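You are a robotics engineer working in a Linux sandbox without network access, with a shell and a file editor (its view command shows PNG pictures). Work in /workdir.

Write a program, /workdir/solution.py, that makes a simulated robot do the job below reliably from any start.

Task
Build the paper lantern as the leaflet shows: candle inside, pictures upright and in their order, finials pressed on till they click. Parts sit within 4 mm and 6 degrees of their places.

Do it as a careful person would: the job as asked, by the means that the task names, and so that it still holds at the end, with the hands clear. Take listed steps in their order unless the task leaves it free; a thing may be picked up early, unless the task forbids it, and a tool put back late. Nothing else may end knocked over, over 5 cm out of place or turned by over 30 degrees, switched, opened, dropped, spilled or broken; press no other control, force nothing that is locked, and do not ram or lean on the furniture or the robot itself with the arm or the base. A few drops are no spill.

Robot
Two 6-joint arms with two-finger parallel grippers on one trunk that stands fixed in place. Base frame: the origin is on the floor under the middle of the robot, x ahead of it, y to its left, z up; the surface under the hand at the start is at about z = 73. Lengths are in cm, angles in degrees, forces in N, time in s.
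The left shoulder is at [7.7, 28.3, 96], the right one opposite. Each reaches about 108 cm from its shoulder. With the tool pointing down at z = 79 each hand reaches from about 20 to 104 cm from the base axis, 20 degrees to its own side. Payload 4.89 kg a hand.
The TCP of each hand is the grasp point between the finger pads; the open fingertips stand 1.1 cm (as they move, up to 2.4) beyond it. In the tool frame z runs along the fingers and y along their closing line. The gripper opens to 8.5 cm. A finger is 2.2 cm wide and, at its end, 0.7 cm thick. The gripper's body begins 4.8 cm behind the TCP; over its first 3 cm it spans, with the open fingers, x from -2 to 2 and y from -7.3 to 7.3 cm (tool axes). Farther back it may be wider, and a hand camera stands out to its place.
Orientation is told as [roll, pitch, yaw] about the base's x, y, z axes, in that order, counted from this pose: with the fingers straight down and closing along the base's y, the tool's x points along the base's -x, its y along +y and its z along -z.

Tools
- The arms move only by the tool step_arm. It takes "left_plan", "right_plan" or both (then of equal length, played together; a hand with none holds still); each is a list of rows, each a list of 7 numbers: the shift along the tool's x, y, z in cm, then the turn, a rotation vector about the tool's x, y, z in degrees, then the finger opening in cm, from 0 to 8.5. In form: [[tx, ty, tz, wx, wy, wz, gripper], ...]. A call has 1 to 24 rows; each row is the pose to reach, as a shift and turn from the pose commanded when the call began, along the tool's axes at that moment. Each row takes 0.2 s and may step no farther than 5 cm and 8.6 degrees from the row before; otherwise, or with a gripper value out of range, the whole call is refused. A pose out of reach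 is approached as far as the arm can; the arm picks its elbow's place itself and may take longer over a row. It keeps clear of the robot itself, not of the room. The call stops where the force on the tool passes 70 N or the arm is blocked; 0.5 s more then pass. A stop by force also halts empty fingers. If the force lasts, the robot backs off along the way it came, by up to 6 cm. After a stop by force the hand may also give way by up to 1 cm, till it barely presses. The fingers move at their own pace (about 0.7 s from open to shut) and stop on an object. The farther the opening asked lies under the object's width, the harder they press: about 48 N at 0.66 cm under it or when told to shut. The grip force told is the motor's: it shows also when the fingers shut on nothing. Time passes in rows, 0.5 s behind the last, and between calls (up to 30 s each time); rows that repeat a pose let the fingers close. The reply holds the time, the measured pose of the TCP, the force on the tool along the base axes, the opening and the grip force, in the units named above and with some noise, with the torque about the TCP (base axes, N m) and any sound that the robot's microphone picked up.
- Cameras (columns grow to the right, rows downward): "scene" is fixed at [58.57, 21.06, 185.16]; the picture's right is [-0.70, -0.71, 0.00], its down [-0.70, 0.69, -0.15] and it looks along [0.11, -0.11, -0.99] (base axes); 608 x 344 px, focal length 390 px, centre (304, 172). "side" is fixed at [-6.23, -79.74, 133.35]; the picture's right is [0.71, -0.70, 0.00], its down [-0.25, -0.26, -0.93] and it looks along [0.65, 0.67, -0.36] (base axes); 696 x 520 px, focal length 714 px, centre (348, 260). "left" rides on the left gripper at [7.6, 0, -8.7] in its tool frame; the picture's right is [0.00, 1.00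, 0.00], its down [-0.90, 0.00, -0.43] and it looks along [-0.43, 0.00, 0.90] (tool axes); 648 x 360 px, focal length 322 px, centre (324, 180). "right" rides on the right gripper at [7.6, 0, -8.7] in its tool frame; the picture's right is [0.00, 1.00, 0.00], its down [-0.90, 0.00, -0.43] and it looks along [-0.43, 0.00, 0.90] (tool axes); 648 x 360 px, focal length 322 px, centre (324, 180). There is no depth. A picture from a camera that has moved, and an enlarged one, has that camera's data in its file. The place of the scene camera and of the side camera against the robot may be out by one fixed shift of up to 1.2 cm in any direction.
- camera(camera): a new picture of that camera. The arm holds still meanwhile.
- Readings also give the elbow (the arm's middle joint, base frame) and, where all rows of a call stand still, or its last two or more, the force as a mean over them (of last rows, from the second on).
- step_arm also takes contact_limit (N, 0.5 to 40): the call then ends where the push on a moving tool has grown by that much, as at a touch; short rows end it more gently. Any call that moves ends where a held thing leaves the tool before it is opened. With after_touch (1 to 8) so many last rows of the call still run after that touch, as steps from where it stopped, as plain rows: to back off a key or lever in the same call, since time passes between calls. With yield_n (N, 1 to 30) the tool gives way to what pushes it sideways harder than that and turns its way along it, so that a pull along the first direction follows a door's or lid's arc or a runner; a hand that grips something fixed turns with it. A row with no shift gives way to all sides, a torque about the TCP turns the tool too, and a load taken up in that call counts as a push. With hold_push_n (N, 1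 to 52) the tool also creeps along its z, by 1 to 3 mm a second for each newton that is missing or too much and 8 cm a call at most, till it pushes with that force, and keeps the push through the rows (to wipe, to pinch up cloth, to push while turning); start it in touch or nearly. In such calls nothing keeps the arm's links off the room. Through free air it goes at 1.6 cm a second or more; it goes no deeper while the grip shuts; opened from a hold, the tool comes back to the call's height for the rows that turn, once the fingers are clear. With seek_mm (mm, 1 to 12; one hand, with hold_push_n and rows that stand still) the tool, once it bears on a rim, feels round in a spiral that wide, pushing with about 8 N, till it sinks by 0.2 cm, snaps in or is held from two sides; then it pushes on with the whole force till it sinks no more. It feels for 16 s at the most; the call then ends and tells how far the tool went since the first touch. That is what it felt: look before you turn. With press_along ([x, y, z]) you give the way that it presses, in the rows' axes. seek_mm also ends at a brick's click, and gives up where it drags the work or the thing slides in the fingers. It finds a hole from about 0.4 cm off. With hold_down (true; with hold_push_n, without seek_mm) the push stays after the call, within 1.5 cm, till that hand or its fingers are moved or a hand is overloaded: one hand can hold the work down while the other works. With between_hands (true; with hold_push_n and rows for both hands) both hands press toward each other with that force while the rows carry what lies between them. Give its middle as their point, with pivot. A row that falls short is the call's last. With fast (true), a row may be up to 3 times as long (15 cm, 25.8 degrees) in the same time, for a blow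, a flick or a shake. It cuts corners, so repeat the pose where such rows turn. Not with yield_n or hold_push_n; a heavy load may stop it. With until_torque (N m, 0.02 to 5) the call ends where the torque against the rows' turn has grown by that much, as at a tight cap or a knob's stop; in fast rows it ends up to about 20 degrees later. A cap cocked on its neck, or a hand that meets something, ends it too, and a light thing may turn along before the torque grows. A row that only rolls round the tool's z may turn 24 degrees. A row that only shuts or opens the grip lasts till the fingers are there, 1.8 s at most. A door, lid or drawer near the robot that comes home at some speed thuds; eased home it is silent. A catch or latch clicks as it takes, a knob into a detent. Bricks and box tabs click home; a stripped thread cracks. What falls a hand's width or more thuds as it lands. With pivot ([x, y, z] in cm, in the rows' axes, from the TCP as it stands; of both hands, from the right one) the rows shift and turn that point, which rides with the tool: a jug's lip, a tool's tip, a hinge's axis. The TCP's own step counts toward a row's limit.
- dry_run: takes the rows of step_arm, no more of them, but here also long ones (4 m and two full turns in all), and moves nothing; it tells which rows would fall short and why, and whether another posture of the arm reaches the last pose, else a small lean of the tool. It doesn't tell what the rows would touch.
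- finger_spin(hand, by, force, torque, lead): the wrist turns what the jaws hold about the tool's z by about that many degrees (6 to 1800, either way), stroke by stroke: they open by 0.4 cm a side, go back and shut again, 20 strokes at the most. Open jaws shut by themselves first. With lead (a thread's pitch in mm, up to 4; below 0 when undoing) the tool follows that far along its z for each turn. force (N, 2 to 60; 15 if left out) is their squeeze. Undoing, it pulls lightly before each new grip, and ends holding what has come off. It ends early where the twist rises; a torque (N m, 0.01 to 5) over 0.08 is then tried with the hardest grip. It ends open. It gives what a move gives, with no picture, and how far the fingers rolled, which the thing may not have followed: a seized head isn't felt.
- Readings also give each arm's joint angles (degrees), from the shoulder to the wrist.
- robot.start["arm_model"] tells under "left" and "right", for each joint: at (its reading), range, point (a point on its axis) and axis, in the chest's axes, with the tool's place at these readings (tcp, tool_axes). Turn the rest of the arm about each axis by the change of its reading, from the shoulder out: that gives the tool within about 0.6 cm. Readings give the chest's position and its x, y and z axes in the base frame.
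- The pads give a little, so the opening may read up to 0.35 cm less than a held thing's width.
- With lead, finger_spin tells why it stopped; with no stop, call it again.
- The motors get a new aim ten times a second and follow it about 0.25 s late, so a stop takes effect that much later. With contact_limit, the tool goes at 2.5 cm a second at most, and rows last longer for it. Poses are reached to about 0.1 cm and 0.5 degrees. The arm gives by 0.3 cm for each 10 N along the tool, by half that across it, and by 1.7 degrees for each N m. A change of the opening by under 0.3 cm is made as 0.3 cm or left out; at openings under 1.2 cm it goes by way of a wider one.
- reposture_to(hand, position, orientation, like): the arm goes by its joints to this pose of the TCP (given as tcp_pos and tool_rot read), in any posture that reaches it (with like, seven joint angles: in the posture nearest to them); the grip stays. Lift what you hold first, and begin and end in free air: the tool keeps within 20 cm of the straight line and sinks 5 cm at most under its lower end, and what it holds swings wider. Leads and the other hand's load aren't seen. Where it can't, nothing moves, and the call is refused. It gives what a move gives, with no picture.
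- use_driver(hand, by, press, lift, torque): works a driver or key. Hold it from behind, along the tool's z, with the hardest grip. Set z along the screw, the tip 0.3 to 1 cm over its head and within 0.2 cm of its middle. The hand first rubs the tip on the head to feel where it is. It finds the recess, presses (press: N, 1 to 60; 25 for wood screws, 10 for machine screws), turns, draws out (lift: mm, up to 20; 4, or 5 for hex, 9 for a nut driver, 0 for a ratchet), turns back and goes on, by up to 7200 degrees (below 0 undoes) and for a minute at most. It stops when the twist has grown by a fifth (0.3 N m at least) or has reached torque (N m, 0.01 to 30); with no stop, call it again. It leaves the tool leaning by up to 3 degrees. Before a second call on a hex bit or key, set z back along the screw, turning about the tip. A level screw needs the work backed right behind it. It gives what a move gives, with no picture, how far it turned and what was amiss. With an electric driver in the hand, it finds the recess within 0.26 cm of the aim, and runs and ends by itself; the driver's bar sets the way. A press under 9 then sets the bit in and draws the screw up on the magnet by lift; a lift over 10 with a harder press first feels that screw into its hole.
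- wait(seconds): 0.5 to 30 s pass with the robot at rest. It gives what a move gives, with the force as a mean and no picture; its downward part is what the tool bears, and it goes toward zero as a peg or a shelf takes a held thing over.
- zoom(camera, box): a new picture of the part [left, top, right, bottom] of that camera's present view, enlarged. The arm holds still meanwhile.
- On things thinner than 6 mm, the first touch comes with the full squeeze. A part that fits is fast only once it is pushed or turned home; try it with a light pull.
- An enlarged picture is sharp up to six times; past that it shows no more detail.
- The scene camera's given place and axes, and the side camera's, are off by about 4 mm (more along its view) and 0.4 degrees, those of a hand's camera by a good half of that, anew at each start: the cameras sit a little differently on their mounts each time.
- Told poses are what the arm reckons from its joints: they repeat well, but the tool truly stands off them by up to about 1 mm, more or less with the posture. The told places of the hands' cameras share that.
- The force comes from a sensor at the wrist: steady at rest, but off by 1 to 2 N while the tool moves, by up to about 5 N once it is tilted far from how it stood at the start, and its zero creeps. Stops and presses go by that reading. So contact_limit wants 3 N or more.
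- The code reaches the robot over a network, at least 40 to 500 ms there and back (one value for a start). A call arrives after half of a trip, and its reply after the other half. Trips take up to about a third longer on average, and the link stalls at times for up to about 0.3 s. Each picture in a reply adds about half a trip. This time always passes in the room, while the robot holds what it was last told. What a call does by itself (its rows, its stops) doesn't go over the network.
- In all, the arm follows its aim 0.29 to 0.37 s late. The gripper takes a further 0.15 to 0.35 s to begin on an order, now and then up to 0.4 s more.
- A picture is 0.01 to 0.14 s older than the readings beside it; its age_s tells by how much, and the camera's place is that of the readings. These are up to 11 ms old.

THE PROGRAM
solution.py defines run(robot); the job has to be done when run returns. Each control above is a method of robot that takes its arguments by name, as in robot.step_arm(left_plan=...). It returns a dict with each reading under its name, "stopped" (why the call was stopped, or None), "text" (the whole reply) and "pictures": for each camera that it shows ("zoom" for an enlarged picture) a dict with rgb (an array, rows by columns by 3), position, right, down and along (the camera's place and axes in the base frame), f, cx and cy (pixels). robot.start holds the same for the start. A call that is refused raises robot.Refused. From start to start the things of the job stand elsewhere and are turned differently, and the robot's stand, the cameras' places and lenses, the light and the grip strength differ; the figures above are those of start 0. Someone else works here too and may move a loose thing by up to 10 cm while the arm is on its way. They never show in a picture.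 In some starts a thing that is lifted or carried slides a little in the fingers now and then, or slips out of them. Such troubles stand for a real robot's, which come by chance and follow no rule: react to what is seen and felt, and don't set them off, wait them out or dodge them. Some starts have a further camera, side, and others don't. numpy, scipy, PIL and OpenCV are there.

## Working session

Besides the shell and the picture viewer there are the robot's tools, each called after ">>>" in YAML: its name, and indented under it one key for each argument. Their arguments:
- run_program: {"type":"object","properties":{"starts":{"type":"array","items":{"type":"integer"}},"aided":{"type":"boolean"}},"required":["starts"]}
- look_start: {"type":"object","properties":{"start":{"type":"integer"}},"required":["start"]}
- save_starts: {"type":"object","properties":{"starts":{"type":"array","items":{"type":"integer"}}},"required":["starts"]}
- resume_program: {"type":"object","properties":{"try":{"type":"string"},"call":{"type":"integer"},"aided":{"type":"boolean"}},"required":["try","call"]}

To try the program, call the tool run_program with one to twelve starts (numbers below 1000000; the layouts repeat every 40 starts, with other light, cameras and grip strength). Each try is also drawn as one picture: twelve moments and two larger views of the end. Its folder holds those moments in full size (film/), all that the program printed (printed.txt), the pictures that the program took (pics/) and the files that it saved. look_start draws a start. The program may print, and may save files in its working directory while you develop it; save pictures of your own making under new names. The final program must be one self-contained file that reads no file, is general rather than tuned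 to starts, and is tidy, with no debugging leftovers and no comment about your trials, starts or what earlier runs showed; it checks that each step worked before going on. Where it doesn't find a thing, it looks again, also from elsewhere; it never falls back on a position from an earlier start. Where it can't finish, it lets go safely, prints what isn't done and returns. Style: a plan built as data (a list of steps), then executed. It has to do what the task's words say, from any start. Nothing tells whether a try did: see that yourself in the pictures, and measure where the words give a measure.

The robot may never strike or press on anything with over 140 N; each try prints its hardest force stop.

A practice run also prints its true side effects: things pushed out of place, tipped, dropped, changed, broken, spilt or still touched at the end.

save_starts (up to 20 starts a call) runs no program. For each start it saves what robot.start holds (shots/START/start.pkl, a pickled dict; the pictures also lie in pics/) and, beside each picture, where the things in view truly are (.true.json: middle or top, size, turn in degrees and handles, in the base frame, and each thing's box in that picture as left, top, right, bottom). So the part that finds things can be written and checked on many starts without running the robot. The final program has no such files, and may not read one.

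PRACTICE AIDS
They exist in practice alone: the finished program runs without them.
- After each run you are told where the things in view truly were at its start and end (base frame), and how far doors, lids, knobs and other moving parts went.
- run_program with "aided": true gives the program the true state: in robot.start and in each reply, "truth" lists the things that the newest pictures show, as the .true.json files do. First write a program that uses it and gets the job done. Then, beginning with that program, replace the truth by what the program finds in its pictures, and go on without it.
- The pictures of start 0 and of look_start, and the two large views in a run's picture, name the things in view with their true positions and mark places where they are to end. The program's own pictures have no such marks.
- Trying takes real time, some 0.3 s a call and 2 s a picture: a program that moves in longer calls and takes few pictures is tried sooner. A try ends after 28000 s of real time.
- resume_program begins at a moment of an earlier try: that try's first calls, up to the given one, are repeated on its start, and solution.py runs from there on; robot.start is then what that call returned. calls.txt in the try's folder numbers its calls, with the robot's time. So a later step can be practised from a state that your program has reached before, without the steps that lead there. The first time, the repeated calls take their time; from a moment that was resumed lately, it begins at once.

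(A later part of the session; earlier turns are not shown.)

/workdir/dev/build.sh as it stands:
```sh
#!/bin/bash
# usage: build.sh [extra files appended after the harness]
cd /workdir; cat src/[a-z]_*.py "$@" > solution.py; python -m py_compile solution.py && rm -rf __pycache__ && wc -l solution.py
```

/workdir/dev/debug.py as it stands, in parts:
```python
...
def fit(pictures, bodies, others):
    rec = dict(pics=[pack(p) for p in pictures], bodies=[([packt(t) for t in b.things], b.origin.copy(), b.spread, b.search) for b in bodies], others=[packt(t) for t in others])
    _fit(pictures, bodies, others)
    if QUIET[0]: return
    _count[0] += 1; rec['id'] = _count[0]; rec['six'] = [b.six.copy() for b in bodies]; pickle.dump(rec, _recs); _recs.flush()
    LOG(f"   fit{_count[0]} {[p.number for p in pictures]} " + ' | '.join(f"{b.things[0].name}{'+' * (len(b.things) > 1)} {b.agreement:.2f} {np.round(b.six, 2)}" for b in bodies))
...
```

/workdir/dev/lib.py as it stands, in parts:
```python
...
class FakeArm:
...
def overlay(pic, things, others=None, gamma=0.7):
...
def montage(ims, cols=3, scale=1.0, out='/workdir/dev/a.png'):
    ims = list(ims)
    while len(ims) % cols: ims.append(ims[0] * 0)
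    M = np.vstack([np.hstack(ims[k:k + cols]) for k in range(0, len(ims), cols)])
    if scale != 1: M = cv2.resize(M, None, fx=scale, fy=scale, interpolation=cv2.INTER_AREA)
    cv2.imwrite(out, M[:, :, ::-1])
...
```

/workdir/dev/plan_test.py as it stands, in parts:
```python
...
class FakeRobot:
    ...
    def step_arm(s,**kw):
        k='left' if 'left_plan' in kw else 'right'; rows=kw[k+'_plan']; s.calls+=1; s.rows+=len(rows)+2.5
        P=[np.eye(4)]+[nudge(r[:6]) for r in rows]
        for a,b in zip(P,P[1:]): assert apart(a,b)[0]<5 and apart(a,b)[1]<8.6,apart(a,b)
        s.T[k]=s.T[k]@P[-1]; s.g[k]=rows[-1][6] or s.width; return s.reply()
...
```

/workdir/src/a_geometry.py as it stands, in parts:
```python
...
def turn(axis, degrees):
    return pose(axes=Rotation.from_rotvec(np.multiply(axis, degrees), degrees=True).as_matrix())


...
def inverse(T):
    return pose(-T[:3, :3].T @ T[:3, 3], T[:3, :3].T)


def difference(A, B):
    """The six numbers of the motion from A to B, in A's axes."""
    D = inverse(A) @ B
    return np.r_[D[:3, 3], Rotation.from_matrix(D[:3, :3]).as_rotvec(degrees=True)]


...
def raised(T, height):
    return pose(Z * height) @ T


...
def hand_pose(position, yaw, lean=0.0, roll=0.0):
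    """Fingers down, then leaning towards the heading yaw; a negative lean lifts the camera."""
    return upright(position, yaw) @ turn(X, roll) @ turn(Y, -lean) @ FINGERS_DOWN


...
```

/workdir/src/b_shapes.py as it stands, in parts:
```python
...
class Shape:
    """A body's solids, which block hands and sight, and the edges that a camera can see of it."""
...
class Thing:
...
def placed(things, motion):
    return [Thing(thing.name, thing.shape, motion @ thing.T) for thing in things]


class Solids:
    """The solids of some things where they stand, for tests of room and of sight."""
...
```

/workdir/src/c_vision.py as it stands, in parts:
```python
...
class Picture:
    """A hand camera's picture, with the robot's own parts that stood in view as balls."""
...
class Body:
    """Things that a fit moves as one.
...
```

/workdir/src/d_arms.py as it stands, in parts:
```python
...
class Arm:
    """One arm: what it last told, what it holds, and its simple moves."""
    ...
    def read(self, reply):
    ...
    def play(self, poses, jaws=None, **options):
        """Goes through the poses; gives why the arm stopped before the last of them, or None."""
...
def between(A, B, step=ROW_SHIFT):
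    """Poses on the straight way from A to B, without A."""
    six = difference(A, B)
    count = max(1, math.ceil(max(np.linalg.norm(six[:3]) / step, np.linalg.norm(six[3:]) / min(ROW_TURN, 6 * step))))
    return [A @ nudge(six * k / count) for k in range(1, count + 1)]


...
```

```bash
cd /workdir; cat dev/debug.py dev/plan_test.py dev/lib.py dev/v.py dev/r2.py dev/t4.py; ls runs runs/011* | head -80; df -h . | tail -1
```

```text
# ======================= development harness
import pickle, time as _time, traceback
np.set_printoptions(suppress=True, linewidth=200)
class Spy:
    def __init__(s, robot): s.r, s.start, s.calls, s.pics = robot, robot.start, 0, 0; s.Refused = robot.Refused
    def __getattr__(s, name):
        f = getattr(s.r, name)
        def g(**kw):
            s.calls += 1
            out = f(**kw)
            if 'clock' in out: s.clock = out['clock']
            if name == 'step_arm':
                t = out['text']; extra = [l for l in t.split('\n') if l and not l.startswith(('left_', 'right_', 'clock', 'chest')) and 'joints allow' not in l]
                side = 'left' if 'left_plan' in kw else 'right'
                LOG(f"   #{s.calls} {side[0]} n={len(kw[side+'_plan'])} g={kw[side+'_plan'][-1][6]:.1f} {dict((k,v) for k,v in kw.items() if 'plan' not in k) or ''} -> {out[side+'_tcp_pos']} {out[side+'_tool_rot']} o={out[side+'_opening']} F={out[side+'_wrist_force']} {out['stopped'] or ''} {' '.join(extra)[:260]}")
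            return out
        return g
_log = open('log.txt', 'w') if __name__ != 'offline' else None
def LOG(*a): print(*a, file=_log, flush=True)
def show6(T): return np.round(np.r_[T[:3, 3], Rotation.from_matrix(T[:3, :3]).as_euler('xyz', degrees=True)], 2)
_count = [0]
_picture = Bench.picture
def picture(self, arm, *a, **k):
    p = _picture(self, arm, *a, **k); self.robot.pics += 1; p.number = self.robot.pics; return p
Bench.picture = picture
def pack(p): return dict(side=p.arm.side, mount=p.arm.mount.copy(), balls=p.balls.astype(np.float32), focal=p.focal, centre=p.centre, hand=p.hand, number=p.number)
SHAPES = {id(v): k for k, v in list(globals().items()) if isinstance(v, Shape)}
def packt(t): return (t.name, SHAPES.get(id(t.shape)) or t.shape.solids, t.T.copy())
_fit = fit
_recs = open('fits.pkl', 'wb') if __name__ != 'offline' else None
QUIET = [False]
def fit(pictures, bodies, others):
    rec = dict(pics=[pack(p) for p in pictures], bodies=[([packt(t) for t in b.things], b.origin.copy(), b.spread, b.search) for b in bodies], others=[packt(t) for t in others])
    _fit(pictures, bodies, others)
    if QUIET[0]: return
    _count[0] += 1; rec['id'] = _count[0]; rec['six'] = [b.six.copy() for b in bodies]; pickle.dump(rec, _recs); _recs.flush()
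    LOG(f"   fit{_count[0]} {[p.number for p in pictures]} " + ' | '.join(f"{b.things[0].name}{'+' * (len(b.things) > 1)} {b.agreement:.2f} {np.round(b.six, 2)}" for b in bodies))
_calibrate = calibrate
def calibrate(pictures, plinth, others):
    QUIET[0] = True; m = _calibrate(pictures, plinth, others); QUIET[0] = False
    LOG('   calib', np.round(m, 3), [np.round(difference(np.eye(4), a.mount), 2) for a in {p.arm: 0 for p in pictures}], show6(plinth.T)); return m
_likely = likely_places
def likely_places(pictures, things, known, area, *a):
    t = _time.process_time(); out = _likely(pictures, things, known, area, *a)
    pickle.dump(dict(id=0, likely=things[0].name, pics=[pack(p) for p in pictures], known=[packt(t) for t in known], area=area), _recs)
    LOG('   likely', things[0].name, [p.number for p in pictures], ' '.join(f"({T[0,3]:.1f},{T[1,3]:.1f},{yaw_of(T):.0f}):{m:.2f}" for T, m in out), f"{_time.process_time()-t:.1f}s"); return out

import warnings; warnings.filterwarnings('ignore', message='Gimbal')
_choose = choose_move
def choose_move(bench, part, *a):
    t = _time.process_time(); m = _choose(bench, part, *a)
    LOG('   move', part.name, m and (round(m.cost, 2), m.arm.side, show6(m.hold.T @ FINGERS_DOWN), m.turn), f"{_time.process_time()-t:.1f}s"); return m
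_lower = lower
def lower(arm, seat, angle):
    r = _lower(arm, seat, angle); LOG(f'   lower {arm.held.name} left {r:.2f}'); return r
def dump(bench, k):
    d = dict(things=[packt(t) for t in bench.things], bounds=[packt(t) for t in bench.bounds], built=[bench.things.index(t) for t in bench.built],
             mounts=[a.mount for a in bench.arms], jaws=[a.jaws for a in bench.arms], step=k, calls=bench.robot.calls,
             rest={n: v for n, v in vars(bench).items() if n in ('front', 'sockets')})
    pickle.dump(d, open(f'state{k}.pkl', 'wb'))
def unpackt(t): return Thing(t[0], globals()[t[1]] if isinstance(t[1], str) else Shape(t[1]), t[2])
def restore(bench, path):
    d = pickle.load(open(path, 'rb'))
    bench.things = [unpackt(t) for t in d['things']]; bench.bounds = [unpackt(t) for t in d['bounds']]; bench.built = [bench.things[i] for i in d['built']]
    for a, m, j in zip(bench.arms, d['mounts'], d['jaws']): a.mount, a.jaws = m, j
    vars(bench).update(d['rest']); bench.robot.calls = d['calls']; return d['step']
RESUME, STOP = None, 99
def run(robot):
    t = _time.time(); spy = Spy(robot); spy.clock = 0
    if RESUME: spy.start = robot.wait(seconds=0.5)
    bench = Bench(spy); first = restore(bench, RESUME) if RESUME else 0
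    spy.calls += bool(RESUME)
    for k, (name, step, args) in enumerate(PLAN[:STOP]):
        if k < first: continue
        dump(bench, k); LOG(f"== {k} {name} call {spy.calls} t={spy.clock:.0f} real={_time.time()-t:.0f}")
        try: step(bench, *args)
        except Exception as e:
            LOG(traceback.format_exc()); print('FAILED', k, name, repr(e)); return
    dump(bench, k + 1); print('done', spy.calls)
"""kinematic dry run of the planner on a saved world"""
__name__='offline'
exec(open('/workdir/dev/lib.py').read())
class FakeRobot:
    class Refused(Exception): pass
    def __init__(s):
        s.T={k:PARKED[k].copy() for k in PARKED}; s.g={k:8.5 for k in PARKED}; s.calls=0; s.rows=0; s.start=s.reply(); s.width=0
    def reply(s):
        r={'stopped':None,'text':''}
        for k in s.T:
            q=joints_for(k,s.T[k])
            if q is None: print('   !! out of range',k,show6(s.T[k])); q=s.q[k]
            s.q=getattr(s,'q',{}); s.q[k]=q
            r.update({k+'_tcp_pos':s.T[k][:3,3],k+'_tool_rot':Rotation.from_matrix((s.T[k]@FINGERS_DOWN)[:3,:3]).as_euler('xyz',degrees=True),k+'_joint angles':np.insert(q,2,0),k+'_opening':s.g[k],k+'_wrist_force':[0,0,0]})
        return r
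    def step_arm(s,**kw):
        k='left' if 'left_plan' in kw else 'right'; rows=kw[k+'_plan']; s.calls+=1; s.rows+=len(rows)+2.5
        P=[np.eye(4)]+[nudge(r[:6]) for r in rows]
        for a,b in zip(P,P[1:]): assert apart(a,b)[0]<5 and apart(a,b)[1]<8.6,apart(a,b)
        s.T[k]=s.T[k]@P[-1]; s.g[k]=rows[-1][6] or s.width; return s.reply()
def unpackt(t): return Thing(t[0], globals()[t[1]] if isinstance(t[1], str) else Shape(t[1]), t[2])
def fit(pictures,bodies,others):
    for b in bodies: b.agreement=1
Bench.picture=lambda *a,**k:None
_c=choose_move
def choose_move(bench,part,*a):
    t=time.time(); m=_c(bench,part,*a)
    if m: bench.robot.width=m.hold.width
    if V or not m: print('   move',part.name,m and (round(m.cost,2),m.arm.side,show6(m.hold.T@FINGERS_DOWN),m.turn),f'{time.time()-t:.1f}s')
    if m: COSTS.append(round(m.cost,1))
    return m
V=True; COSTS=[]
import warnings; warnings.filterwarnings('ignore')
def go(things,bounds,front):
    r=FakeRobot(); b=Bench(r); b.things,b.bounds,b.front=things,bounds,front
    for name,step,args in PLAN[1:]:
        t=time.time()
        try: step(b,*args)
        except Trouble as e: print('TROUBLE',name,e); break
        if V: print(name,f'{time.time()-t:.1f}s',r.calls,show6(b.built[-1].T))
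    return b
if len(sys.argv)>1 and sys.argv[1].endswith('pkl'):
    W=[unpackt(t) for t in pickle.load(open(sys.argv[1],'rb'))]
    b=go(W[:-1],W[-1:],W[-1].shape.corners[:,0].min()+5); print(b.robot.rows*0.2)
import glob, pickle, sys, time
for f in sorted(glob.glob('/workdir/src/[a-z]_*.py')):
    exec(compile(open(f).read(), f, 'exec'), globals())
class FakeArm:
    def __init__(s, side): s.side = side; s.mount = np.eye(4)
def load_old(path, arms=None):
    arms = arms or {s: FakeArm(s) for s in ('left', 'right')}
    out = []
    for c in pickle.load(open(path, 'rb')):
        b = moved_balls(pose(c['tp'], c['tR']), hand_balls(min(8.5, c['opening'])))
        out.append(Picture(arms[c['side']], c, c['tp'], b))
    return out, arms
def overlay(pic, things, others=None, gamma=0.7):
    im = np.ascontiguousarray((255 * (pic.rgb / 255) ** gamma).astype(np.uint8))
    t = Trace(pic, things, others or Solids([]), 0.2)
    if t.count:
        off, clear = t.peaks(0.05)
        for uv, o, c in zip(pic.pixels(t.points), off, clear):
            good = c > 0.25 and abs(o) < max(0.06, 0.9 * t.grain)
            cv2.circle(im, (int((uv[0] - .5) * 16), int((uv[1] - .5) * 16)), 20, (0, 255, 0) if good else (255, 0, 0), -1, cv2.LINE_AA, 4)
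    return im
def montage(ims, cols=3, scale=1.0, out='/workdir/dev/a.png'):
    ims = list(ims)
    while len(ims) % cols: ims.append(ims[0] * 0)
    M = np.vstack([np.hstack(ims[k:k + cols]) for k in range(0, len(ims), cols)])
    if scale != 1: M = cv2.resize(M, None, fx=scale, fy=scale, interpolation=cv2.INTER_AREA)
    cv2.imwrite(out, M[:, :, ::-1])
def show6(T): return np.round(np.r_[T[:3, 3], Rotation.from_matrix(T[:3, :3]).as_euler('xyz', degrees=True)], 2)
np.set_printoptions(suppress=True, linewidth=200)
def rect(p,T,a,b,k,st=None):
    U,V=np.meshgrid(np.arange(a[0],a[1],1/k),np.arange(b[1],b[0],-1/k))
    im=np.ascontiguousarray((255*(p.colours(apply(T,np.dstack([U,V,0*U])))/255.)**0.7).astype(np.uint8))
    st=st or (0.5 if k>60 else 1 if k>25 else 5)
    for x in np.arange(math.ceil(a[0]/st)*st,a[1],st): cv2.line(im,(int((x-a[0])*k),0),(int((x-a[0])*k),im.shape[0]),(255,0,0)); cv2.putText(im,f"{x:g}",(int((x-a[0])*k)+2,12),0,.4,(255,0,0))
    for y in np.arange(math.ceil(b[0]/st)*st,b[1],st): cv2.line(im,(0,int((b[1]-y)*k)),(im.shape[1],int((b[1]-y)*k)),(255,0,0)); cv2.putText(im,f"{y:g}",(2,int((b[1]-y)*k)-2),0,.4,(255,0,0))
    return im
def start_pics(n):
    s=pickle.load(open(f'/workdir/shots/{n}/start.pkl','rb')); out=[]
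    for side in ('left','right'):
        T=pose(s[side+'_tcp_pos'],Rotation.from_euler('xyz',s[side+'_tool_rot'],degrees=True).as_matrix())@FINGERS_DOWN
        out.append(Picture(FakeArm(side),s['pictures'][side],T[:3,3],moved_balls(T,hand_balls(8.5))))
    return out
import sys,cv2,numpy as np
fs=sys.argv[2:]; cols=int(sys.argv[1])
ims=[cv2.imread(f) for f in fs]
h,w=ims[0].shape[:2]
ims=[cv2.resize(i,(w,h)) for i in ims]
while len(ims)%cols: ims.append(ims[0]*0)
cv2.imwrite('/workdir/dev/a.png',np.vstack([np.hstack(ims[k:k+cols]) for k in range(0,len(ims),cols)]))
def run(robot):
    out=[]
    for side in ('left','right'):
        arm=Arm(robot,side); aim=arm.T.copy()
        def go(P):
            nonlocal aim
            r=robot.step_arm(**{side+'_plan':[[*map(float,difference(aim,T)),8.5] for T in P]}); arm.read(r); aim=P[-1]
            out.append((side,aim.copy(),arm.T.copy(),arm.joints.copy(),[T.copy() for T in P])); return r
        T=MIRROR[side]@hand_pose((62,20,108),-25,30)@MIRROR[side]
        go(between(aim,T)+[T])
        q=joints_for(side,T); rng=np.random.default_rng(1)
        unit_=np.array([.05,.05,.05,.3,.3,.3])
        for k in [6,1,1,-.5,-.5,-.5,-.5,-.5,-.5,-1,-1,.3,.3,.3,.3,.3,.3,.3,.3,1,1,0,0,-6,6]:
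            q=q+k*unit_; T=forward(side,q)[0]; go([T,T])
        for k in range(10):
            q=q+rng.normal(size=6)*unit_*4; T=forward(side,q)[0]; go(between(aim,T))
    pickle.dump(out,open('play.pkl','wb'))
    T=raised(arm.T,-40)
    r=robot.step_arm(right_plan=[[0,0,0,0,0,0,8.5]]); print(r['text'])
exec(open('/workdir/dev/lib.py').read())
for n in (0,23):
  D=pickle.load(open(f'/workdir/runs/012_start{n}/play.pkl','rb'))
  for side in ('left','right'):
    d=[x for x in D if x[0]==side]
    C=np.array([joints_for(side,x[1]) for x in d]); M=np.array([joints_for(side,x[2]) for x in d]); R=np.array([x[3] for x in d])
    E=M-C; S=np.sign(np.diff(C,axis=0))
    if n==23 and side=='left':
        for k in range(len(d)): print(np.round(C[k]-C[0],2),np.round(E[k],2),np.round(R[k]-C[k],2))
    big=list(range(24,len(d)))+[1,2]
    print(n,side,'half width',np.round([-np.polyfit(S[np.array(big)-1,j],E[big,j],1)[0] for j in range(6)],3))
runs:
003_start0
004_start0
005_start0
006_start23
007_start23
008_start1
008_start13
008_start38
008_start9
009_start23
010_start13
010_start6
011_start0
011_start23
012_start0
012_start23

runs/011_start0:
calls.txt
film
film.png
fits.pkl
log.txt
pics
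printed.txt
solution.py
state0.pkl
state1.pkl
state10.pkl
state11.pkl
state12.pkl
state13.pkl
state14.pkl
state2.pkl
state3.pkl
state4.pkl
state5.pkl
state6.pkl
state7.pkl
state8.pkl
state9.pkl

runs/011_start23:
calls.txt
film
film.png
fits.pkl
log.txt
pics
printed.txt
solution.py
state0.pkl
state1.pkl
state2.pkl
state3.pkl
state4.pkl
state5.pkl
state6.pkl
state7.pkl
state8.pkl
state9.pkl
/dev/vda        252G  1.9G   80G   3% /
```

View /workdir/start0/pics/000_side.png

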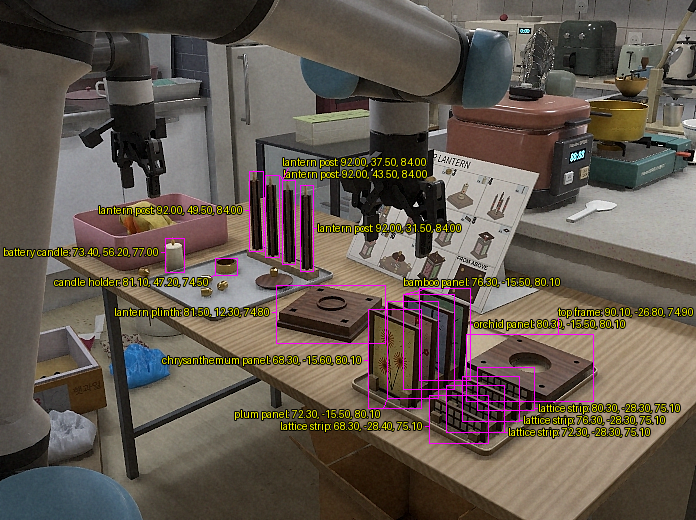

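View /workdir/start0/pics/000_scene.png

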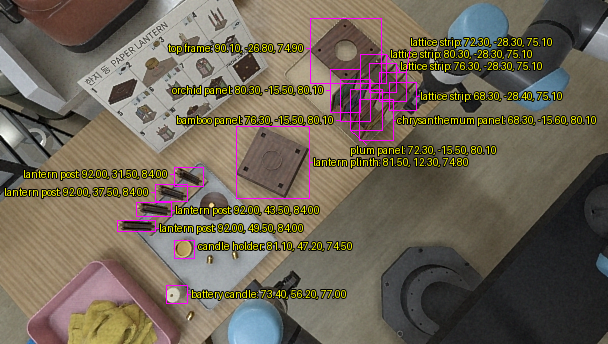

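```bash
cd /workdir; cat > dev/r3.py <<'EOF'
import pickle
np.set_printoptions(suppress=True, linewidth=200)
def run(robot):
    f=open('log.txt','w')
    side='left'
    arm=Arm(robot,side); aim=arm.T.copy()
    def go(P,tag,**kw):
        nonlocal aim
        r=robot.step_arm(**{side+'_plan':[[*map(float,difference(aim,T)),8.5] for T in P]},**kw); arm.read(r); aim=P[-1]
        D=arm.T@inverse(aim)
        print(tag,np.round(arm.T[:3,3]-aim[:3,3],3),np.round(Rotation.from_matrix(D[:3,:3]).as_rotvec(degrees=True),2),r['clock'],file=f,flush=True); return r
    T=hand_pose((62,20,108),-25,10)
    go(between(aim,T)+[T],'start')
    for d in (0.0001,0.003,0.01,0.03,0.1,0.3):
        for k in range(3): go([raised(aim,-d)],f'z{d}')
    for k in range(3): go([raised(aim,0.3),aim],f'updown')
    for k in range(3): go([raised(aim,-0.1*j) for j in (1,2,3)],f'lim',contact_limit=5)
    for k in range(3): go([aim]*6,f'still')
    for k in range(3): go([aim@turn(Z,0.3)],f'roll')
    for k in range(3): go([raised(aim,-0.1)]+[raised(aim,-0.1)]*8,f'long')
    for k in range(2): r=go([raised(aim,-0.1*j) for j in (1,2,3)],f'yield',yield_n=3)
    print(r['text'],file=f)
EOF
dev/build.sh dev/r3.py
```

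```text
1658 solution.py
```

>>> run_program:
  starts: [0]

```text
start 0: the program ran to its end; ended at 51 s after 36 calls; force stops 0; side effects: none; picture: runs/013_start0/film.png
truly, at the start (base frame, cm): lantern plinth middle [81.5, 12.3, 74.8], turned -71.0 degrees; lantern post middle [92.0, 49.5, 84.0], turned -90.0 degrees; lantern post middle [92.0, 43.5, 84.0], turned -90.0 degrees; lantern post middle [92.0, 37.5, 84.0], turned -90.0 degrees; lantern post middle [92.0, 31.5, 84.0], turned -90.0 degrees; plum panel middle [72.3, -15.5, 80.1], turned -90.0 degrees; lattice strip middle [80.3, -28.3, 75.1], turned -90.0 degrees; orchid panel middle [80.3, -15.5, 80.1], turned -90.0 degrees; lattice strip middle [76.3, -28.3, 75.1], turned -90.0 degrees; chrysanthemum panel middle [68.3, -15.6, 80.1], turned -90.0 degrees; lattice strip middle [72.3, -28.3, 75.1], turned -90.0 degrees; bamboo panel middle [76.3, -15.5, 80.1], turned -90.0 degrees; lattice strip middle [68.3, -28.4, 75.1], turned -90.0 degrees; candle holder middle [81.1, 47.2, 74.5], turned 87.0 degrees; battery candle middle [73.4, 56.2, 77.0], turned 99.0 degrees; top frame middle [90.1, -26.8, 74.9], turned -90.0 degrees
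truly, at the end (base frame, cm): lantern plinth middle [81.5, 12.3, 74.8], turned -71.0 degrees; lantern post middle [92.0, 49.5, 84.0], turned -90.0 degrees; lantern post middle [92.0, 43.5, 84.0], turned -90.0 degrees; lantern post middle [92.0, 37.5, 84.0], turned -90.0 degrees; lantern post middle [92.0, 31.5, 84.0], turned -90.0 degrees; plum panel middle [72.3, -15.5, 80.1], turned -90.0 degrees; lattice strip middle [80.3, -28.3, 75.1], turned -90.0 degrees; orchid panel middle [80.3, -15.5, 80.1], turned -90.0 degrees; lattice strip middle [76.3, -28.3, 75.1], turned -90.0 degrees; chrysanthemum panel middle [68.3, -15.6, 80.1], turned -90.0 degrees; lattice strip middle [72.3, -28.3, 75.1], turned -90.0 degrees; bamboo panel middle [76.3, -15.5, 80.1], turned -90.0 degrees; lattice strip middle [68.3, -28.4, 75.1], turned -90.0 degrees; candle holder middle [81.1, 47.2, 74.5], turned 87.0 degrees; battery candle middle [73.4, 56.2, 77.0], turned 99.0 degrees; top frame middle [90.1, -26.8, 74.9], turned -90.0 degrees
```

```bash
cd /workdir; cat runs/013_start0/log.txt
```

```text
start [-0.04  0.01  0.05] [0.13 0.05 0.12] 1.8
z0.0001 [-0.03  0.    0.04] [ 0.09 -0.04  0.22] 2.9
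z0.0001 [-0.03  0.    0.04] [ 0.09 -0.04  0.22] 4.0
z0.0001 [-0.03  0.    0.04] [ 0.09 -0.04  0.22] 5.2
z0.003 [-0.03   0.     0.043] [ 0.09 -0.04  0.22] 6.2
z0.003 [-0.03   0.     0.046] [ 0.09 -0.04  0.22] 7.3
z0.003 [-0.03   0.     0.049] [ 0.09 -0.04  0.22] 8.5
z0.01 [-0.03   0.     0.059] [ 0.09 -0.04  0.22] 9.6
z0.01 [-0.03   0.     0.069] [ 0.09 -0.04  0.22] 10.7
z0.01 [-0.03   0.     0.079] [ 0.09 -0.04  0.22] 11.8
z0.03 [-0.03  -0.02  -0.001] [ 0.09 -0.04  0.22] 13.0
z0.03 [-0.04  -0.02   0.029] [ 0.09 -0.04  0.22] 14.1
z0.03 [-0.03  -0.02   0.059] [ 0.09 -0.04  0.22] 15.1
z0.1 [ 0.    -0.02   0.069] [ 0.09 -0.04  0.22] 16.2
z0.1 [-0.03  -0.02   0.059] [ 0.09 -0.04  0.22] 17.3
z0.1 [-0.02  -0.02   0.039] [ 0.09 -0.04  0.22] 18.4
z0.3 [-0.03  -0.03   0.049] [ 0.09 -0.04  0.22] 19.6
z0.3 [-0.01   0.01   0.029] [ 0.09 -0.04  0.22] 20.7
z0.3 [-0.04  -0.02   0.019] [0.04 0.09 0.2 ] 21.8
updown [-0.03  -0.02   0.029] [ 0.09 -0.04  0.22] 23.1
updown [-0.02  -0.02   0.039] [ 0.09 -0.04  0.22] 24.4
updown [-0.03  -0.02  -0.031] [0.04 0.09 0.2 ] 25.7
lim [-0.03  -0.01  -0.051] [0.04 0.09 0.2 ] 27.3
lim [-0.01  -0.01   0.039] [ 0.09 -0.04  0.22] 28.8
lim [-0.01  -0.02   0.019] [ 0.09 -0.04  0.22] 30.3
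still [-0.02  -0.01   0.019] [ 0.09 -0.04  0.22] 32.4
still [-0.02  -0.01   0.029] [ 0.09 -0.04  0.22] 34.6
still [-0.02  -0.02   0.029] [ 0.09 -0.04  0.22] 36.7
roll [-0.01  -0.01   0.029] [ 0.04 -0.02  0.01] 37.8
roll [-0.02  -0.01   0.029] [-0.01  0.    0.31] 38.8
roll [-0.01  -0.01   0.029] [-0.05  0.02  0.1 ] 39.9
long [0.    0.01  0.039] [-0.05  0.02  0.1 ] 42.6
long [-0.01  -0.02   0.039] [-0.05  0.02  0.1 ] 45.3
long [-0.02  -0.01   0.019] [-0.05  0.02  0.1 ] 48.0
yield [-0.03  -0.02  -0.021] [-0.1   0.16  0.09] 49.5
yield [ 0.01   0.    -0.051] [-0.05  0.02  0.1 ] 51.1
clock: 51.1
left_tcp_pos: [62.01, 20.0, 104.82]
left_tool_rot: [0.1, -10.0, -25.8]
left_wrist_force: [-0.6, -0.6, 0.4]
left_torque: [0.08, -0.07, 0.04]
left_opening: 8.52
left_grip_force: 0.0
left_joint angles: [7.3, 9.3, 0.0, 96.9, 115.6, 86.9, -18.2]
left_elbow: [12.7, 40.4, 137.9]
right_tcp_pos: [62.74, -20.38, 101.96]
right_tool_rot: [0.0, 0.0, 0.0]
right_wrist_force: [-0.6, -0.4, -0.2]
right_torque: [0.04, -0.09, 0.0]
right_opening: 8.52
right_grip_force: 0.1
right_joint angles: [8.1, 15.7, 0.0, 90.2, 105.9, 90.0, 8.1]
right_elbow: [17.33, -39.68, 136.89]
left joints allow a turn about the tool's z of: [150.0, -190.0]
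chest position: [-0.0, -0.0, 96.0]
chest axes: [[1.0, 0.0, 0.0], [0.0, 1.0, 0.0], [0.0, 0.0, 1.0]]
```

```bash
cd /workdir; awk '/^== 9/,0' runs/011_start23/log.txt | cut -c1-330 | head -90
```

```text
== 9 chrysanthemum panel call 268 t=422 real=554
   move chrysanthemum panel (np.float64(0.64), 'right', array([ 0.  ,  0.  , 13.99,  0.  ,  0.  ,  0.  ]), 180) 0.4s
   #269 l n=13 g=8.5  -> [49.94, 48.03, 112.99] [0.0, 0.1, 0.1] o=8.5 F=[1.0, -1.5, -0.3]  
   #270 r n=20 g=4.7  -> [66.74, -26.24, 93.87] [0.3, -0.1, 94.2] o=4.68 F=[1.0, -0.1, -0.4]  
   fit83 [103] chrysanthemum panel 0.98 [ 0.03 -0.17  0.    1.01  0.   -0.43]
   #272 r n=3 g=2.2  -> [67.23, -26.22, 93.86] [0.8, 0.0, 93.7] o=2.18 F=[1.2, -0.5, -0.4]  
   #273 r n=3 g=2.2  -> [67.2, -26.21, 89.84] [0.9, 0.0, 93.7] o=2.18 F=[0.6, -0.7, 0.5]  
   #274 r n=8 g=2.2 {'contact_limit': 7} -> [67.22, -26.2, 87.32] [0.9, 0.0, 93.7] o=2.18 F=[1.2, -0.2, 0.2]  
   #275 r n=2 g=0.0  -> [67.22, -26.2, 87.32] [0.9, 0.0, 93.7] o=0.47 F=[1.0, -0.6, 0.4]  
   #276 r n=10 g=0.0 {'contact_limit': 20} -> [67.22, -26.18, 92.3] [0.9, 0.0, 93.7] o=0.47 F=[1.2, -0.2, -0.1]  
   #277 r n=11 g=0.0  -> [78.01, -7.09, 110.8] [0.2, 0.3, 74.1] o=0.47 F=[1.0, -1.9, 0.0]  
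   #278 l n=14 g=8.5  -> [69.0, 1.7, 107.04] [0.0, -52.5, -45.0] o=8.5 F=[3.7, -1.5, 1.6]  
   fit84 [104] plinth+ 0.76 [ 0.06 -0.01  0.02  0.    0.   -0.13]
   fit85 [105, 106, 107] chrysanthemum panel 0.87 [-0.15  0.01 -0.08  0.09 -0.02  0.29] | post 0.69 [ 0.03 -0.01  0.02 -0.15 -0.3  -0.39] | post 0.83 [-0.   -0.02  0.    0.38  0.25  0.1 ]
   #283 r n=4 g=0.0  -> [77.89, -7.41, 109.57] [-0.2, 0.1, 74.6] o=0.47 F=[0.6, -0.5, -0.1]  
   fit86 [108, 109] chrysanthemum panel 0.95 [ 0.07 -0.01  0.05  0.25 -0.01  0.29] | post 0.89 [ 0.    0.    0.01 -0.01 -0.14 -0.33] | post 0.81 [-0.   -0.    0.   -0.16 -0.12  0.12]
   #286 r n=2 g=0.0  -> [77.84, -7.32, 109.56] [0.3, 0.4, 75.1] o=0.47 F=[0.6, 0.2, -0.9]  
   fit87 [110, 111] chrysanthemum panel 0.95 [-0.   -0.01  0.01  0.3  -0.05  0.05] | post 0.96 [-0.01  0.    0.   -0.16 -0.02 -0.89] | post 0.79 [-0.01 -0.    0.   -0.11 -0.09 -0.01]
   #289 r n=2 g=0.0  -> [77.95, -7.27, 109.65] [0.2, 0.4, 75.1] o=0.47 F=[0.3, -0.8, -0.7]  
   #290 r n=7 g=0.0 {'contact_limit': 4} -> [77.83, -7.29, 107.15] [0.6, 0.0, 74.6] o=0.47 F=[1.2, -0.2, -0.2]  
   #291 r n=11 g=0.0 {'contact_limit': 5} -> [77.86, -7.27, 106.91] [0.8, -0.2, 74.6] o=0.47 F=[1.3, -0.8, 1.1] stopped in row 9 (right hand): the force on the tool changed by as much as was asked; the commanded pose now lies on the row's line, as far along as the tool got stopped in row 9 (right hand): the force on the tool cha
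   lower chrysanthemum panel left 16.98
   #292 r n=7 g=0.0  -> [77.83, -7.21, 109.89] [0.6, 0.3, 75.1] o=0.47 F=[1.0, -1.1, -0.6]  
   fit88 [112, 113, 114] chrysanthemum panel 0.90 [ 0.   -0.02 -0.02 -0.17  0.17  0.05] | post 0.75 [ 0.    0.   -0.   -0.08  0.04 -0.18] | post 0.85 [-0.01 -0.02 -0.01  0.11  0.16 -0.57]
   #296 r n=2 g=0.0  -> [77.85, -7.31, 109.6] [0.6, 0.2, 75.1] o=0.47 F=[1.1, -0.3, 0.7]  
   fit89 [115, 116] chrysanthemum panel 0.93 [ 0.02 -0.01 -0.    0.04 -0.01  0.01] | post 0.96 [-0.04 -0.    0.    0.04 -0.41  0.14] | post 0.80 [-0.    0.   -0.   -0.19 -0.01 -0.52]
   #299 r n=2 g=0.0  -> [77.84, -7.31, 109.6] [0.1, 0.0, 75.1] o=0.47 F=[0.4, -0.4, 0.0]  
   #300 r n=7 g=0.0 {'contact_limit': 4} -> [77.84, -7.23, 107.17] [0.6, 0.3, 75.1] o=0.47 F=[0.4, -0.1, 0.3]  
   #301 r n=12 g=0.0 {'contact_limit': 5} -> [77.86, -7.21, 106.9] [0.6, -0.2, 75.7] o=0.47 F=[0.6, -1.2, 1.0] stopped in row 9 (right hand): the force on the tool changed by as much as was asked; the commanded pose now lies on the row's line, as far along as the tool got stopped in row 9 (right hand): the force on the tool chan
   lower chrysanthemum panel left 16.99
   #302 r n=7 g=0.0  -> [77.77, -7.24, 109.86] [0.6, -0.2, 75.7] o=0.47 F=[1.2, -0.6, -1.2]  
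   fit90 [117, 118, 119] chrysanthemum panel 0.94 [-0.03  0.    0.03  0.23 -0.01 -0.24] | post 0.00 [0. 0. 0. 0. 0. 0.] | post 0.77 [-0.03 -0.02 -0.    0.29 -0.3  -0.07]
   #306 r n=2 g=0.0  -> [77.81, -7.33, 109.65] [0.3, 0.3, 74.7] o=0.47 F=[0.4, -0.5, 0.2]  
   fit91 [120, 121] chrysanthemum panel 1.00 [ 0.   -0.   -0.01  0.01 -0.03  0.  ] | post 0.00 [0. 0. 0. 0. 0. 0.] | post 0.00 [0. 0. 0. 0. 0. 0.]
   #309 r n=2 g=0.0  -> [77.84, -7.34, 109.64] [1.0, 0.1, 74.7] o=0.47 F=[0.5, 0.2, 0.1]  
   #310 r n=7 g=0.0 {'contact_limit': 4} -> [77.7, -7.31, 107.2] [0.3, 0.3, 74.7] o=0.47 F=[0.8, -0.6, 0.6]  
   #311 r n=12 g=0.0 {'contact_limit': 5} -> [77.76, -7.28, 106.91] [0.4, -0.1, 74.7] o=0.47 F=[1.1, -0.8, 0.5] stopped in row 10 (right hand): the force on the tool changed by as much as was asked; the commanded pose now lies on the row's line, as far along as the tool got stopped in row 10 (right hand): the force on the tool c
   lower chrysanthemum panel left 16.98
   #312 r n=7 g=0.0  -> [77.76, -7.27, 109.86] [0.8, 0.2, 74.7] o=0.47 F=[0.9, -0.7, 0.2]  
   fit92 [122, 123, 124] chrysanthemum panel 1.00 [ 0.   -0.   -0.01  0.   -0.18 -0.2 ] | post 0.00 [0. 0. 0. 0. 0. 0.] | post 0.00 [0. 0. 0. 0. 0. 0.]
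   #316 r n=2 g=0.0  -> [77.76, -7.38, 109.68] [0.8, 0.1, 74.7] o=0.47 F=[1.4, -0.9, -0.1]  
   fit93 [125, 126] chrysanthemum panel 1.00 [-0.    0.    0.01 -0.01  0.12 -0.01] | post 0.00 [0. 0. 0. 0. 0. 0.] | post 0.00 [0. 0. 0. 0. 0. 0.]
   #319 r n=2 g=0.0  -> [77.85, -7.35, 109.55] [0.1, 0.3, 74.7] o=0.47 F=[1.0, -0.7, -0.3]  
   #320 r n=6 g=0.0 {'contact_limit': 4} -> [77.75, -7.31, 107.19] [0.9, 0.2, 74.7] o=0.47 F=[1.2, -0.9, 0.2]  
   #321 r n=12 g=0.0 {'contact_limit': 5} -> [77.74, -7.3, 106.91] [0.9, 0.1, 74.2] o=0.47 F=[0.8, -0.7, 1.6] stopped in row 9 (right hand): the force on the tool changed by as much as was asked; the commanded pose now lies on the row's line, as far along as the tool got stopped in row 9 (right hand): the force on the tool chang
   lower chrysanthemum panel left 16.98
   #322 r n=7 g=0.0  -> [77.71, -7.28, 109.88] [0.9, 0.2, 74.2] o=0.47 F=[0.9, -0.3, -0.9]  
Traceback (most recent call last):
  File "solution.py", line 1714, in run
    try: step(bench, *args)
         ~~~~^^^^^^^^^^^^^^
  File "solution.py", line 1600, in fit_panel
    join(bench, loose(bench, name + " panel")[0], groove_seat(bench, number, 0), bench.arms[::-1])
    ~~~~^^^^^^^^^^^^^^^^^^^^^^^^^^^^^^^^^^^^^^^^^^^^^^^^^^^^^^^^^^^^^^^^^^^^^^^^^^^^^^^^^^^^^^^^^^
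  File "solution.py", line 1501, in join
    raise Trouble(f"the {part.name} does not go in")
<run_path>.Trouble: the chrysanthemum panel does not go in
```

```bash
cd /workdir; cat > dev/t5.py <<'EOF'
exec(open('/workdir/dev/lib.py').read())
D=pickle.load(open(f'/workdir/runs/012_start0/play.pkl','rb'))
d=[x for x in D if x[0]=='left']
for a,b in zip(d,d[1:]):
    B=b[2]@inverse(a[2])
    print(np.round(difference(a[1],b[1]),2),np.round(difference(a[2],b[2]),2),np.round(difference(b[1],b[2]),2))
EOF
python dev/t5.py
```

```text
[-0.14  0.55  0.16 -1.92 -0.6  -1.35] [-0.12  0.54  0.19 -1.61 -0.89 -1.39] [-0.01 -0.01 -0.01  0.21 -0.09  0.13]
[-0.02  0.09  0.03 -0.32 -0.11 -0.23] [-0.04  0.05  0.02 -0.36  0.01 -0.43] [-0.02 -0.04 -0.02  0.17  0.03 -0.07]
[-0.03  0.09  0.03 -0.32 -0.11 -0.23] [-0.01  0.1  -0.01 -0.6  -0.2  -0.18] [-0.   -0.04 -0.05 -0.11 -0.05 -0.02]
[ 0.01 -0.04 -0.01  0.16  0.06  0.11] [-0.01  0.   -0.01  0.    0.    0.  ] [-0.02  0.01 -0.04 -0.27 -0.11 -0.13]
[ 0.01 -0.04 -0.01  0.16  0.05  0.11] [-0.01  0.01 -0.01  0.6   0.2   0.18] [-0.04  0.07 -0.04  0.17  0.03 -0.07]
[ 0.01 -0.04 -0.01  0.16  0.05  0.11] [ 0.02 -0.08  0.02  0.    0.    0.  ] [-0.03  0.03 -0.    0.02 -0.02 -0.18]
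[ 0.01 -0.04 -0.01  0.16  0.05  0.11] [ 0.01  0.01  0.01  0.1  -0.   -0.  ] [-0.04  0.09  0.01 -0.04 -0.08 -0.3 ]
[ 0.01 -0.05 -0.01  0.16  0.05  0.11] [ 0.03 -0.09 -0.07  0.26 -0.01  0.43] [-0.02  0.04 -0.04  0.05 -0.14  0.02]
[ 0.01 -0.05 -0.01  0.16  0.05  0.11] [0. 0. 0. 0. 0. 0.] [-0.03  0.09 -0.02 -0.11 -0.19 -0.1 ]
[ 0.02 -0.09 -0.03  0.32  0.1   0.23] [ 0.04 -0.09 -0.    0.6   0.2   0.17] [-0.01  0.08 -0.    0.18 -0.1  -0.15]
[ 0.02 -0.09 -0.03  0.32  0.1   0.23] [ 0.02 -0.12 -0.01  0.25 -0.    0.43] [-0.02  0.06  0.01  0.11 -0.2   0.06]
[-0.01  0.03  0.01 -0.1  -0.03 -0.07] [0. 0. 0. 0. 0. 0.] [-0.01  0.03  0.01  0.21 -0.17  0.13]
[-0.01  0.03  0.01 -0.1  -0.03 -0.07] [-0.   -0.01  0.   -0.25  0.   -0.43] [-0.01 -0.01 -0.    0.05 -0.14 -0.24]
[-0.01  0.03  0.01 -0.1  -0.03 -0.07] [-0.02  0.11  0.02  0.    0.    0.  ] [-0.02  0.08  0.01  0.14 -0.11 -0.17]
[-0.01  0.03  0.01 -0.1  -0.03 -0.07] [0. 0. 0. 0. 0. 0.] [-0.02  0.05 -0.    0.24 -0.08 -0.1 ]
[-0.01  0.03  0.01 -0.1  -0.03 -0.07] [0. 0. 0. 0. 0. 0.] [-0.01  0.02 -0.01  0.34 -0.05 -0.03]
[-0.01  0.03  0.01 -0.1  -0.03 -0.07] [-0.03  0.08  0.02 -0.6  -0.2  -0.17] [-0.03  0.07 -0.   -0.17 -0.21 -0.14]
[-0.01  0.03  0.01 -0.1  -0.03 -0.07] [-0.   -0.02  0.01  0.    0.    0.  ] [-0.02  0.03  0.   -0.07 -0.18 -0.07]
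[-0.01  0.03  0.01 -0.1  -0.03 -0.07] [0. 0. 0. 0. 0. 0.] [-0.02 -0.   -0.    0.02 -0.15 -0.01]
[-0.02  0.09  0.03 -0.32 -0.11 -0.23] [-0.04  0.11  0.03 -0.26  0.01 -0.43] [-0.04  0.02 -0.    0.08 -0.03 -0.21]
[-0.02  0.09  0.03 -0.32 -0.11 -0.23] [0.01 0.1  0.09 0.   0.   0.  ] [0.   0.03 0.06 0.4  0.08 0.02]
[0. 0. 0. 0. 0. 0.] [0. 0. 0. 0. 0. 0.] [0.   0.03 0.06 0.4  0.08 0.02]
[0. 0. 0. 0. 0. 0.] [0. 0. 0. 0. 0. 0.] [0.   0.03 0.06 0.4  0.08 0.02]
[ 0.15 -0.54 -0.17  1.91  0.62  1.36] [ 0.12 -0.54 -0.23  1.31  0.68  1.39] [-0.03  0.03 -0.   -0.2   0.13  0.05]
[-0.14  0.55  0.15 -1.91 -0.62 -1.36] [-0.19  0.57  0.14 -1.71 -0.78 -1.39] [-0.09  0.04 -0.02  0.   -0.02  0.02]
[ 0.89  0.22  0.45 -0.53  2.   -0.71] [ 0.9   0.18  0.48 -0.7   2.02 -0.64] [-0.08  0.    0.01 -0.16 -0.01  0.08]
[-0.03  0.15  0.1  -0.13 -0.15 -0.73] [ 0.02  0.19  0.13 -0.03 -0.17 -1.14] [-0.02  0.04  0.04 -0.06 -0.04 -0.33]
[-0.39  0.25 -0.22 -0.33 -0.8   0.32] [-0.4   0.25 -0.23 -0.15 -0.81  0.42] [-0.04  0.04  0.03  0.11 -0.05 -0.24]
[ 0.3   0.77  0.   -1.51  0.66 -1.37] [ 0.25  0.77 -0.02 -1.59  0.74 -1.19] [-0.08  0.04  0.01  0.04  0.03 -0.06]
[ 0.09  0.63 -0.28 -0.49  0.17 -0.74] [ 0.17  0.63 -0.31 -0.34 -0.07 -0.61] [ 0.    0.04 -0.02  0.19 -0.21  0.07]
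[-1.07  0.08 -0.74 -1.16 -2.51 -0.21] [-1.1   0.06 -0.67 -1.55 -2.18 -0.38] [-0.02  0.02  0.05 -0.2   0.12 -0.1 ]
[-0.27 -0.49 -0.33  1.28 -0.74  0.77] [-0.31 -0.46 -0.37  1.53 -0.75  0.81] [-0.06  0.05  0.02  0.04  0.12 -0.06]
[-0.13  0.04 -0.22 -0.13 -0.3   0.63] [-0.09  0.04 -0.14 -0.07 -0.24  0.67] [-0.02  0.04  0.09  0.1   0.18 -0.02]
[ 0.62  0.14  0.37 -0.48  1.39  0.59] [ 0.6   0.11  0.31 -0.49  1.38  0.43] [-0.04  0.01  0.03  0.09  0.16 -0.18]
[-0.06 -0.83 -0.12  1.54 -0.4   0.53] [-0.07 -0.83 -0.14  1.36 -0.44  0.57] [-0.06  0.01  0.   -0.08  0.13 -0.14]
```

```bash
cd /workdir; ls runs/011_start23/pics | head -5; ls runs/011_start23/pics | wc -l; cat >> dev/lib.py <<'EOF'
def unpackt(t): return Thing(t[0], globals()[t[1]] if isinstance(t[1], str) else Shape(t[1]), t[2].copy())
def records(run):
    out=[]
    with open(f'/workdir/runs/{run}/fits.pkl','rb') as f:
        try:
            while True: out.append(pickle.load(f))
        except Exception: pass
    return out
def picfiles(run):
    return sorted(f for f in glob.glob(f'/workdir/runs/{run}/pics/*') if not f.endswith('json') and '/000_' not in f)
def unpackp(run,d,arms):
    p=Picture.__new__(Picture); a=arms.setdefault(d['side'],FakeArm(d['side'])); a.mount=d['mount']
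    p.arm,p.balls,p.shift,p.focal,p.centre,p.hand,p.number=a,d['balls'].astype(float),np.zeros(3),d['focal'],d['centre'],d['hand'],d['number']
    p.rgb=cv2.imread(picfiles(run)[d['number']-1])[:,:,::-1].astype(np.float32); return p
def load_fit(run,k):
    r=[x for x in records(run) if x['id']==k][0]; arms={}
    pics=[unpackp(run,d,arms) for d in r['pics']]
    bodies=[Body([unpackt(t) for t in b[0]],b[1],b[2],b[3]) for b in r['bodies']]
    return pics,bodies,[unpackt(t) for t in r['others']],r
def show_fit(run,k,refit=False):
    pics,bodies,others,r=load_fit(run,k)
    if refit: fit(pics,bodies,others); print([(round(b.agreement,2),np.round(b.six,2)) for b in bodies])
    else:
        for b,s in zip(bodies,r['six']): b.six=s
    return [overlay(p,[t for b in bodies for t in b.placed()],Solids(others)) for p in pics]
EOF
cat > dev/sf.py <<'EOF'
exec(open('/workdir/dev/lib.py').read())
run=sys.argv[1]; ims=[]
for k in sys.argv[2:]: ims+=show_fit(run,int(k.rstrip('r')),k.endswith('r'))
montage(ims,2 if len(ims) in (2,4) else min(3,len(ims)))
EOF
python dev/sf.py 011_start23 87 91
```

```text
000_left.json
000_left.png
000_right.json
000_right.png
000_scene.json
260
```

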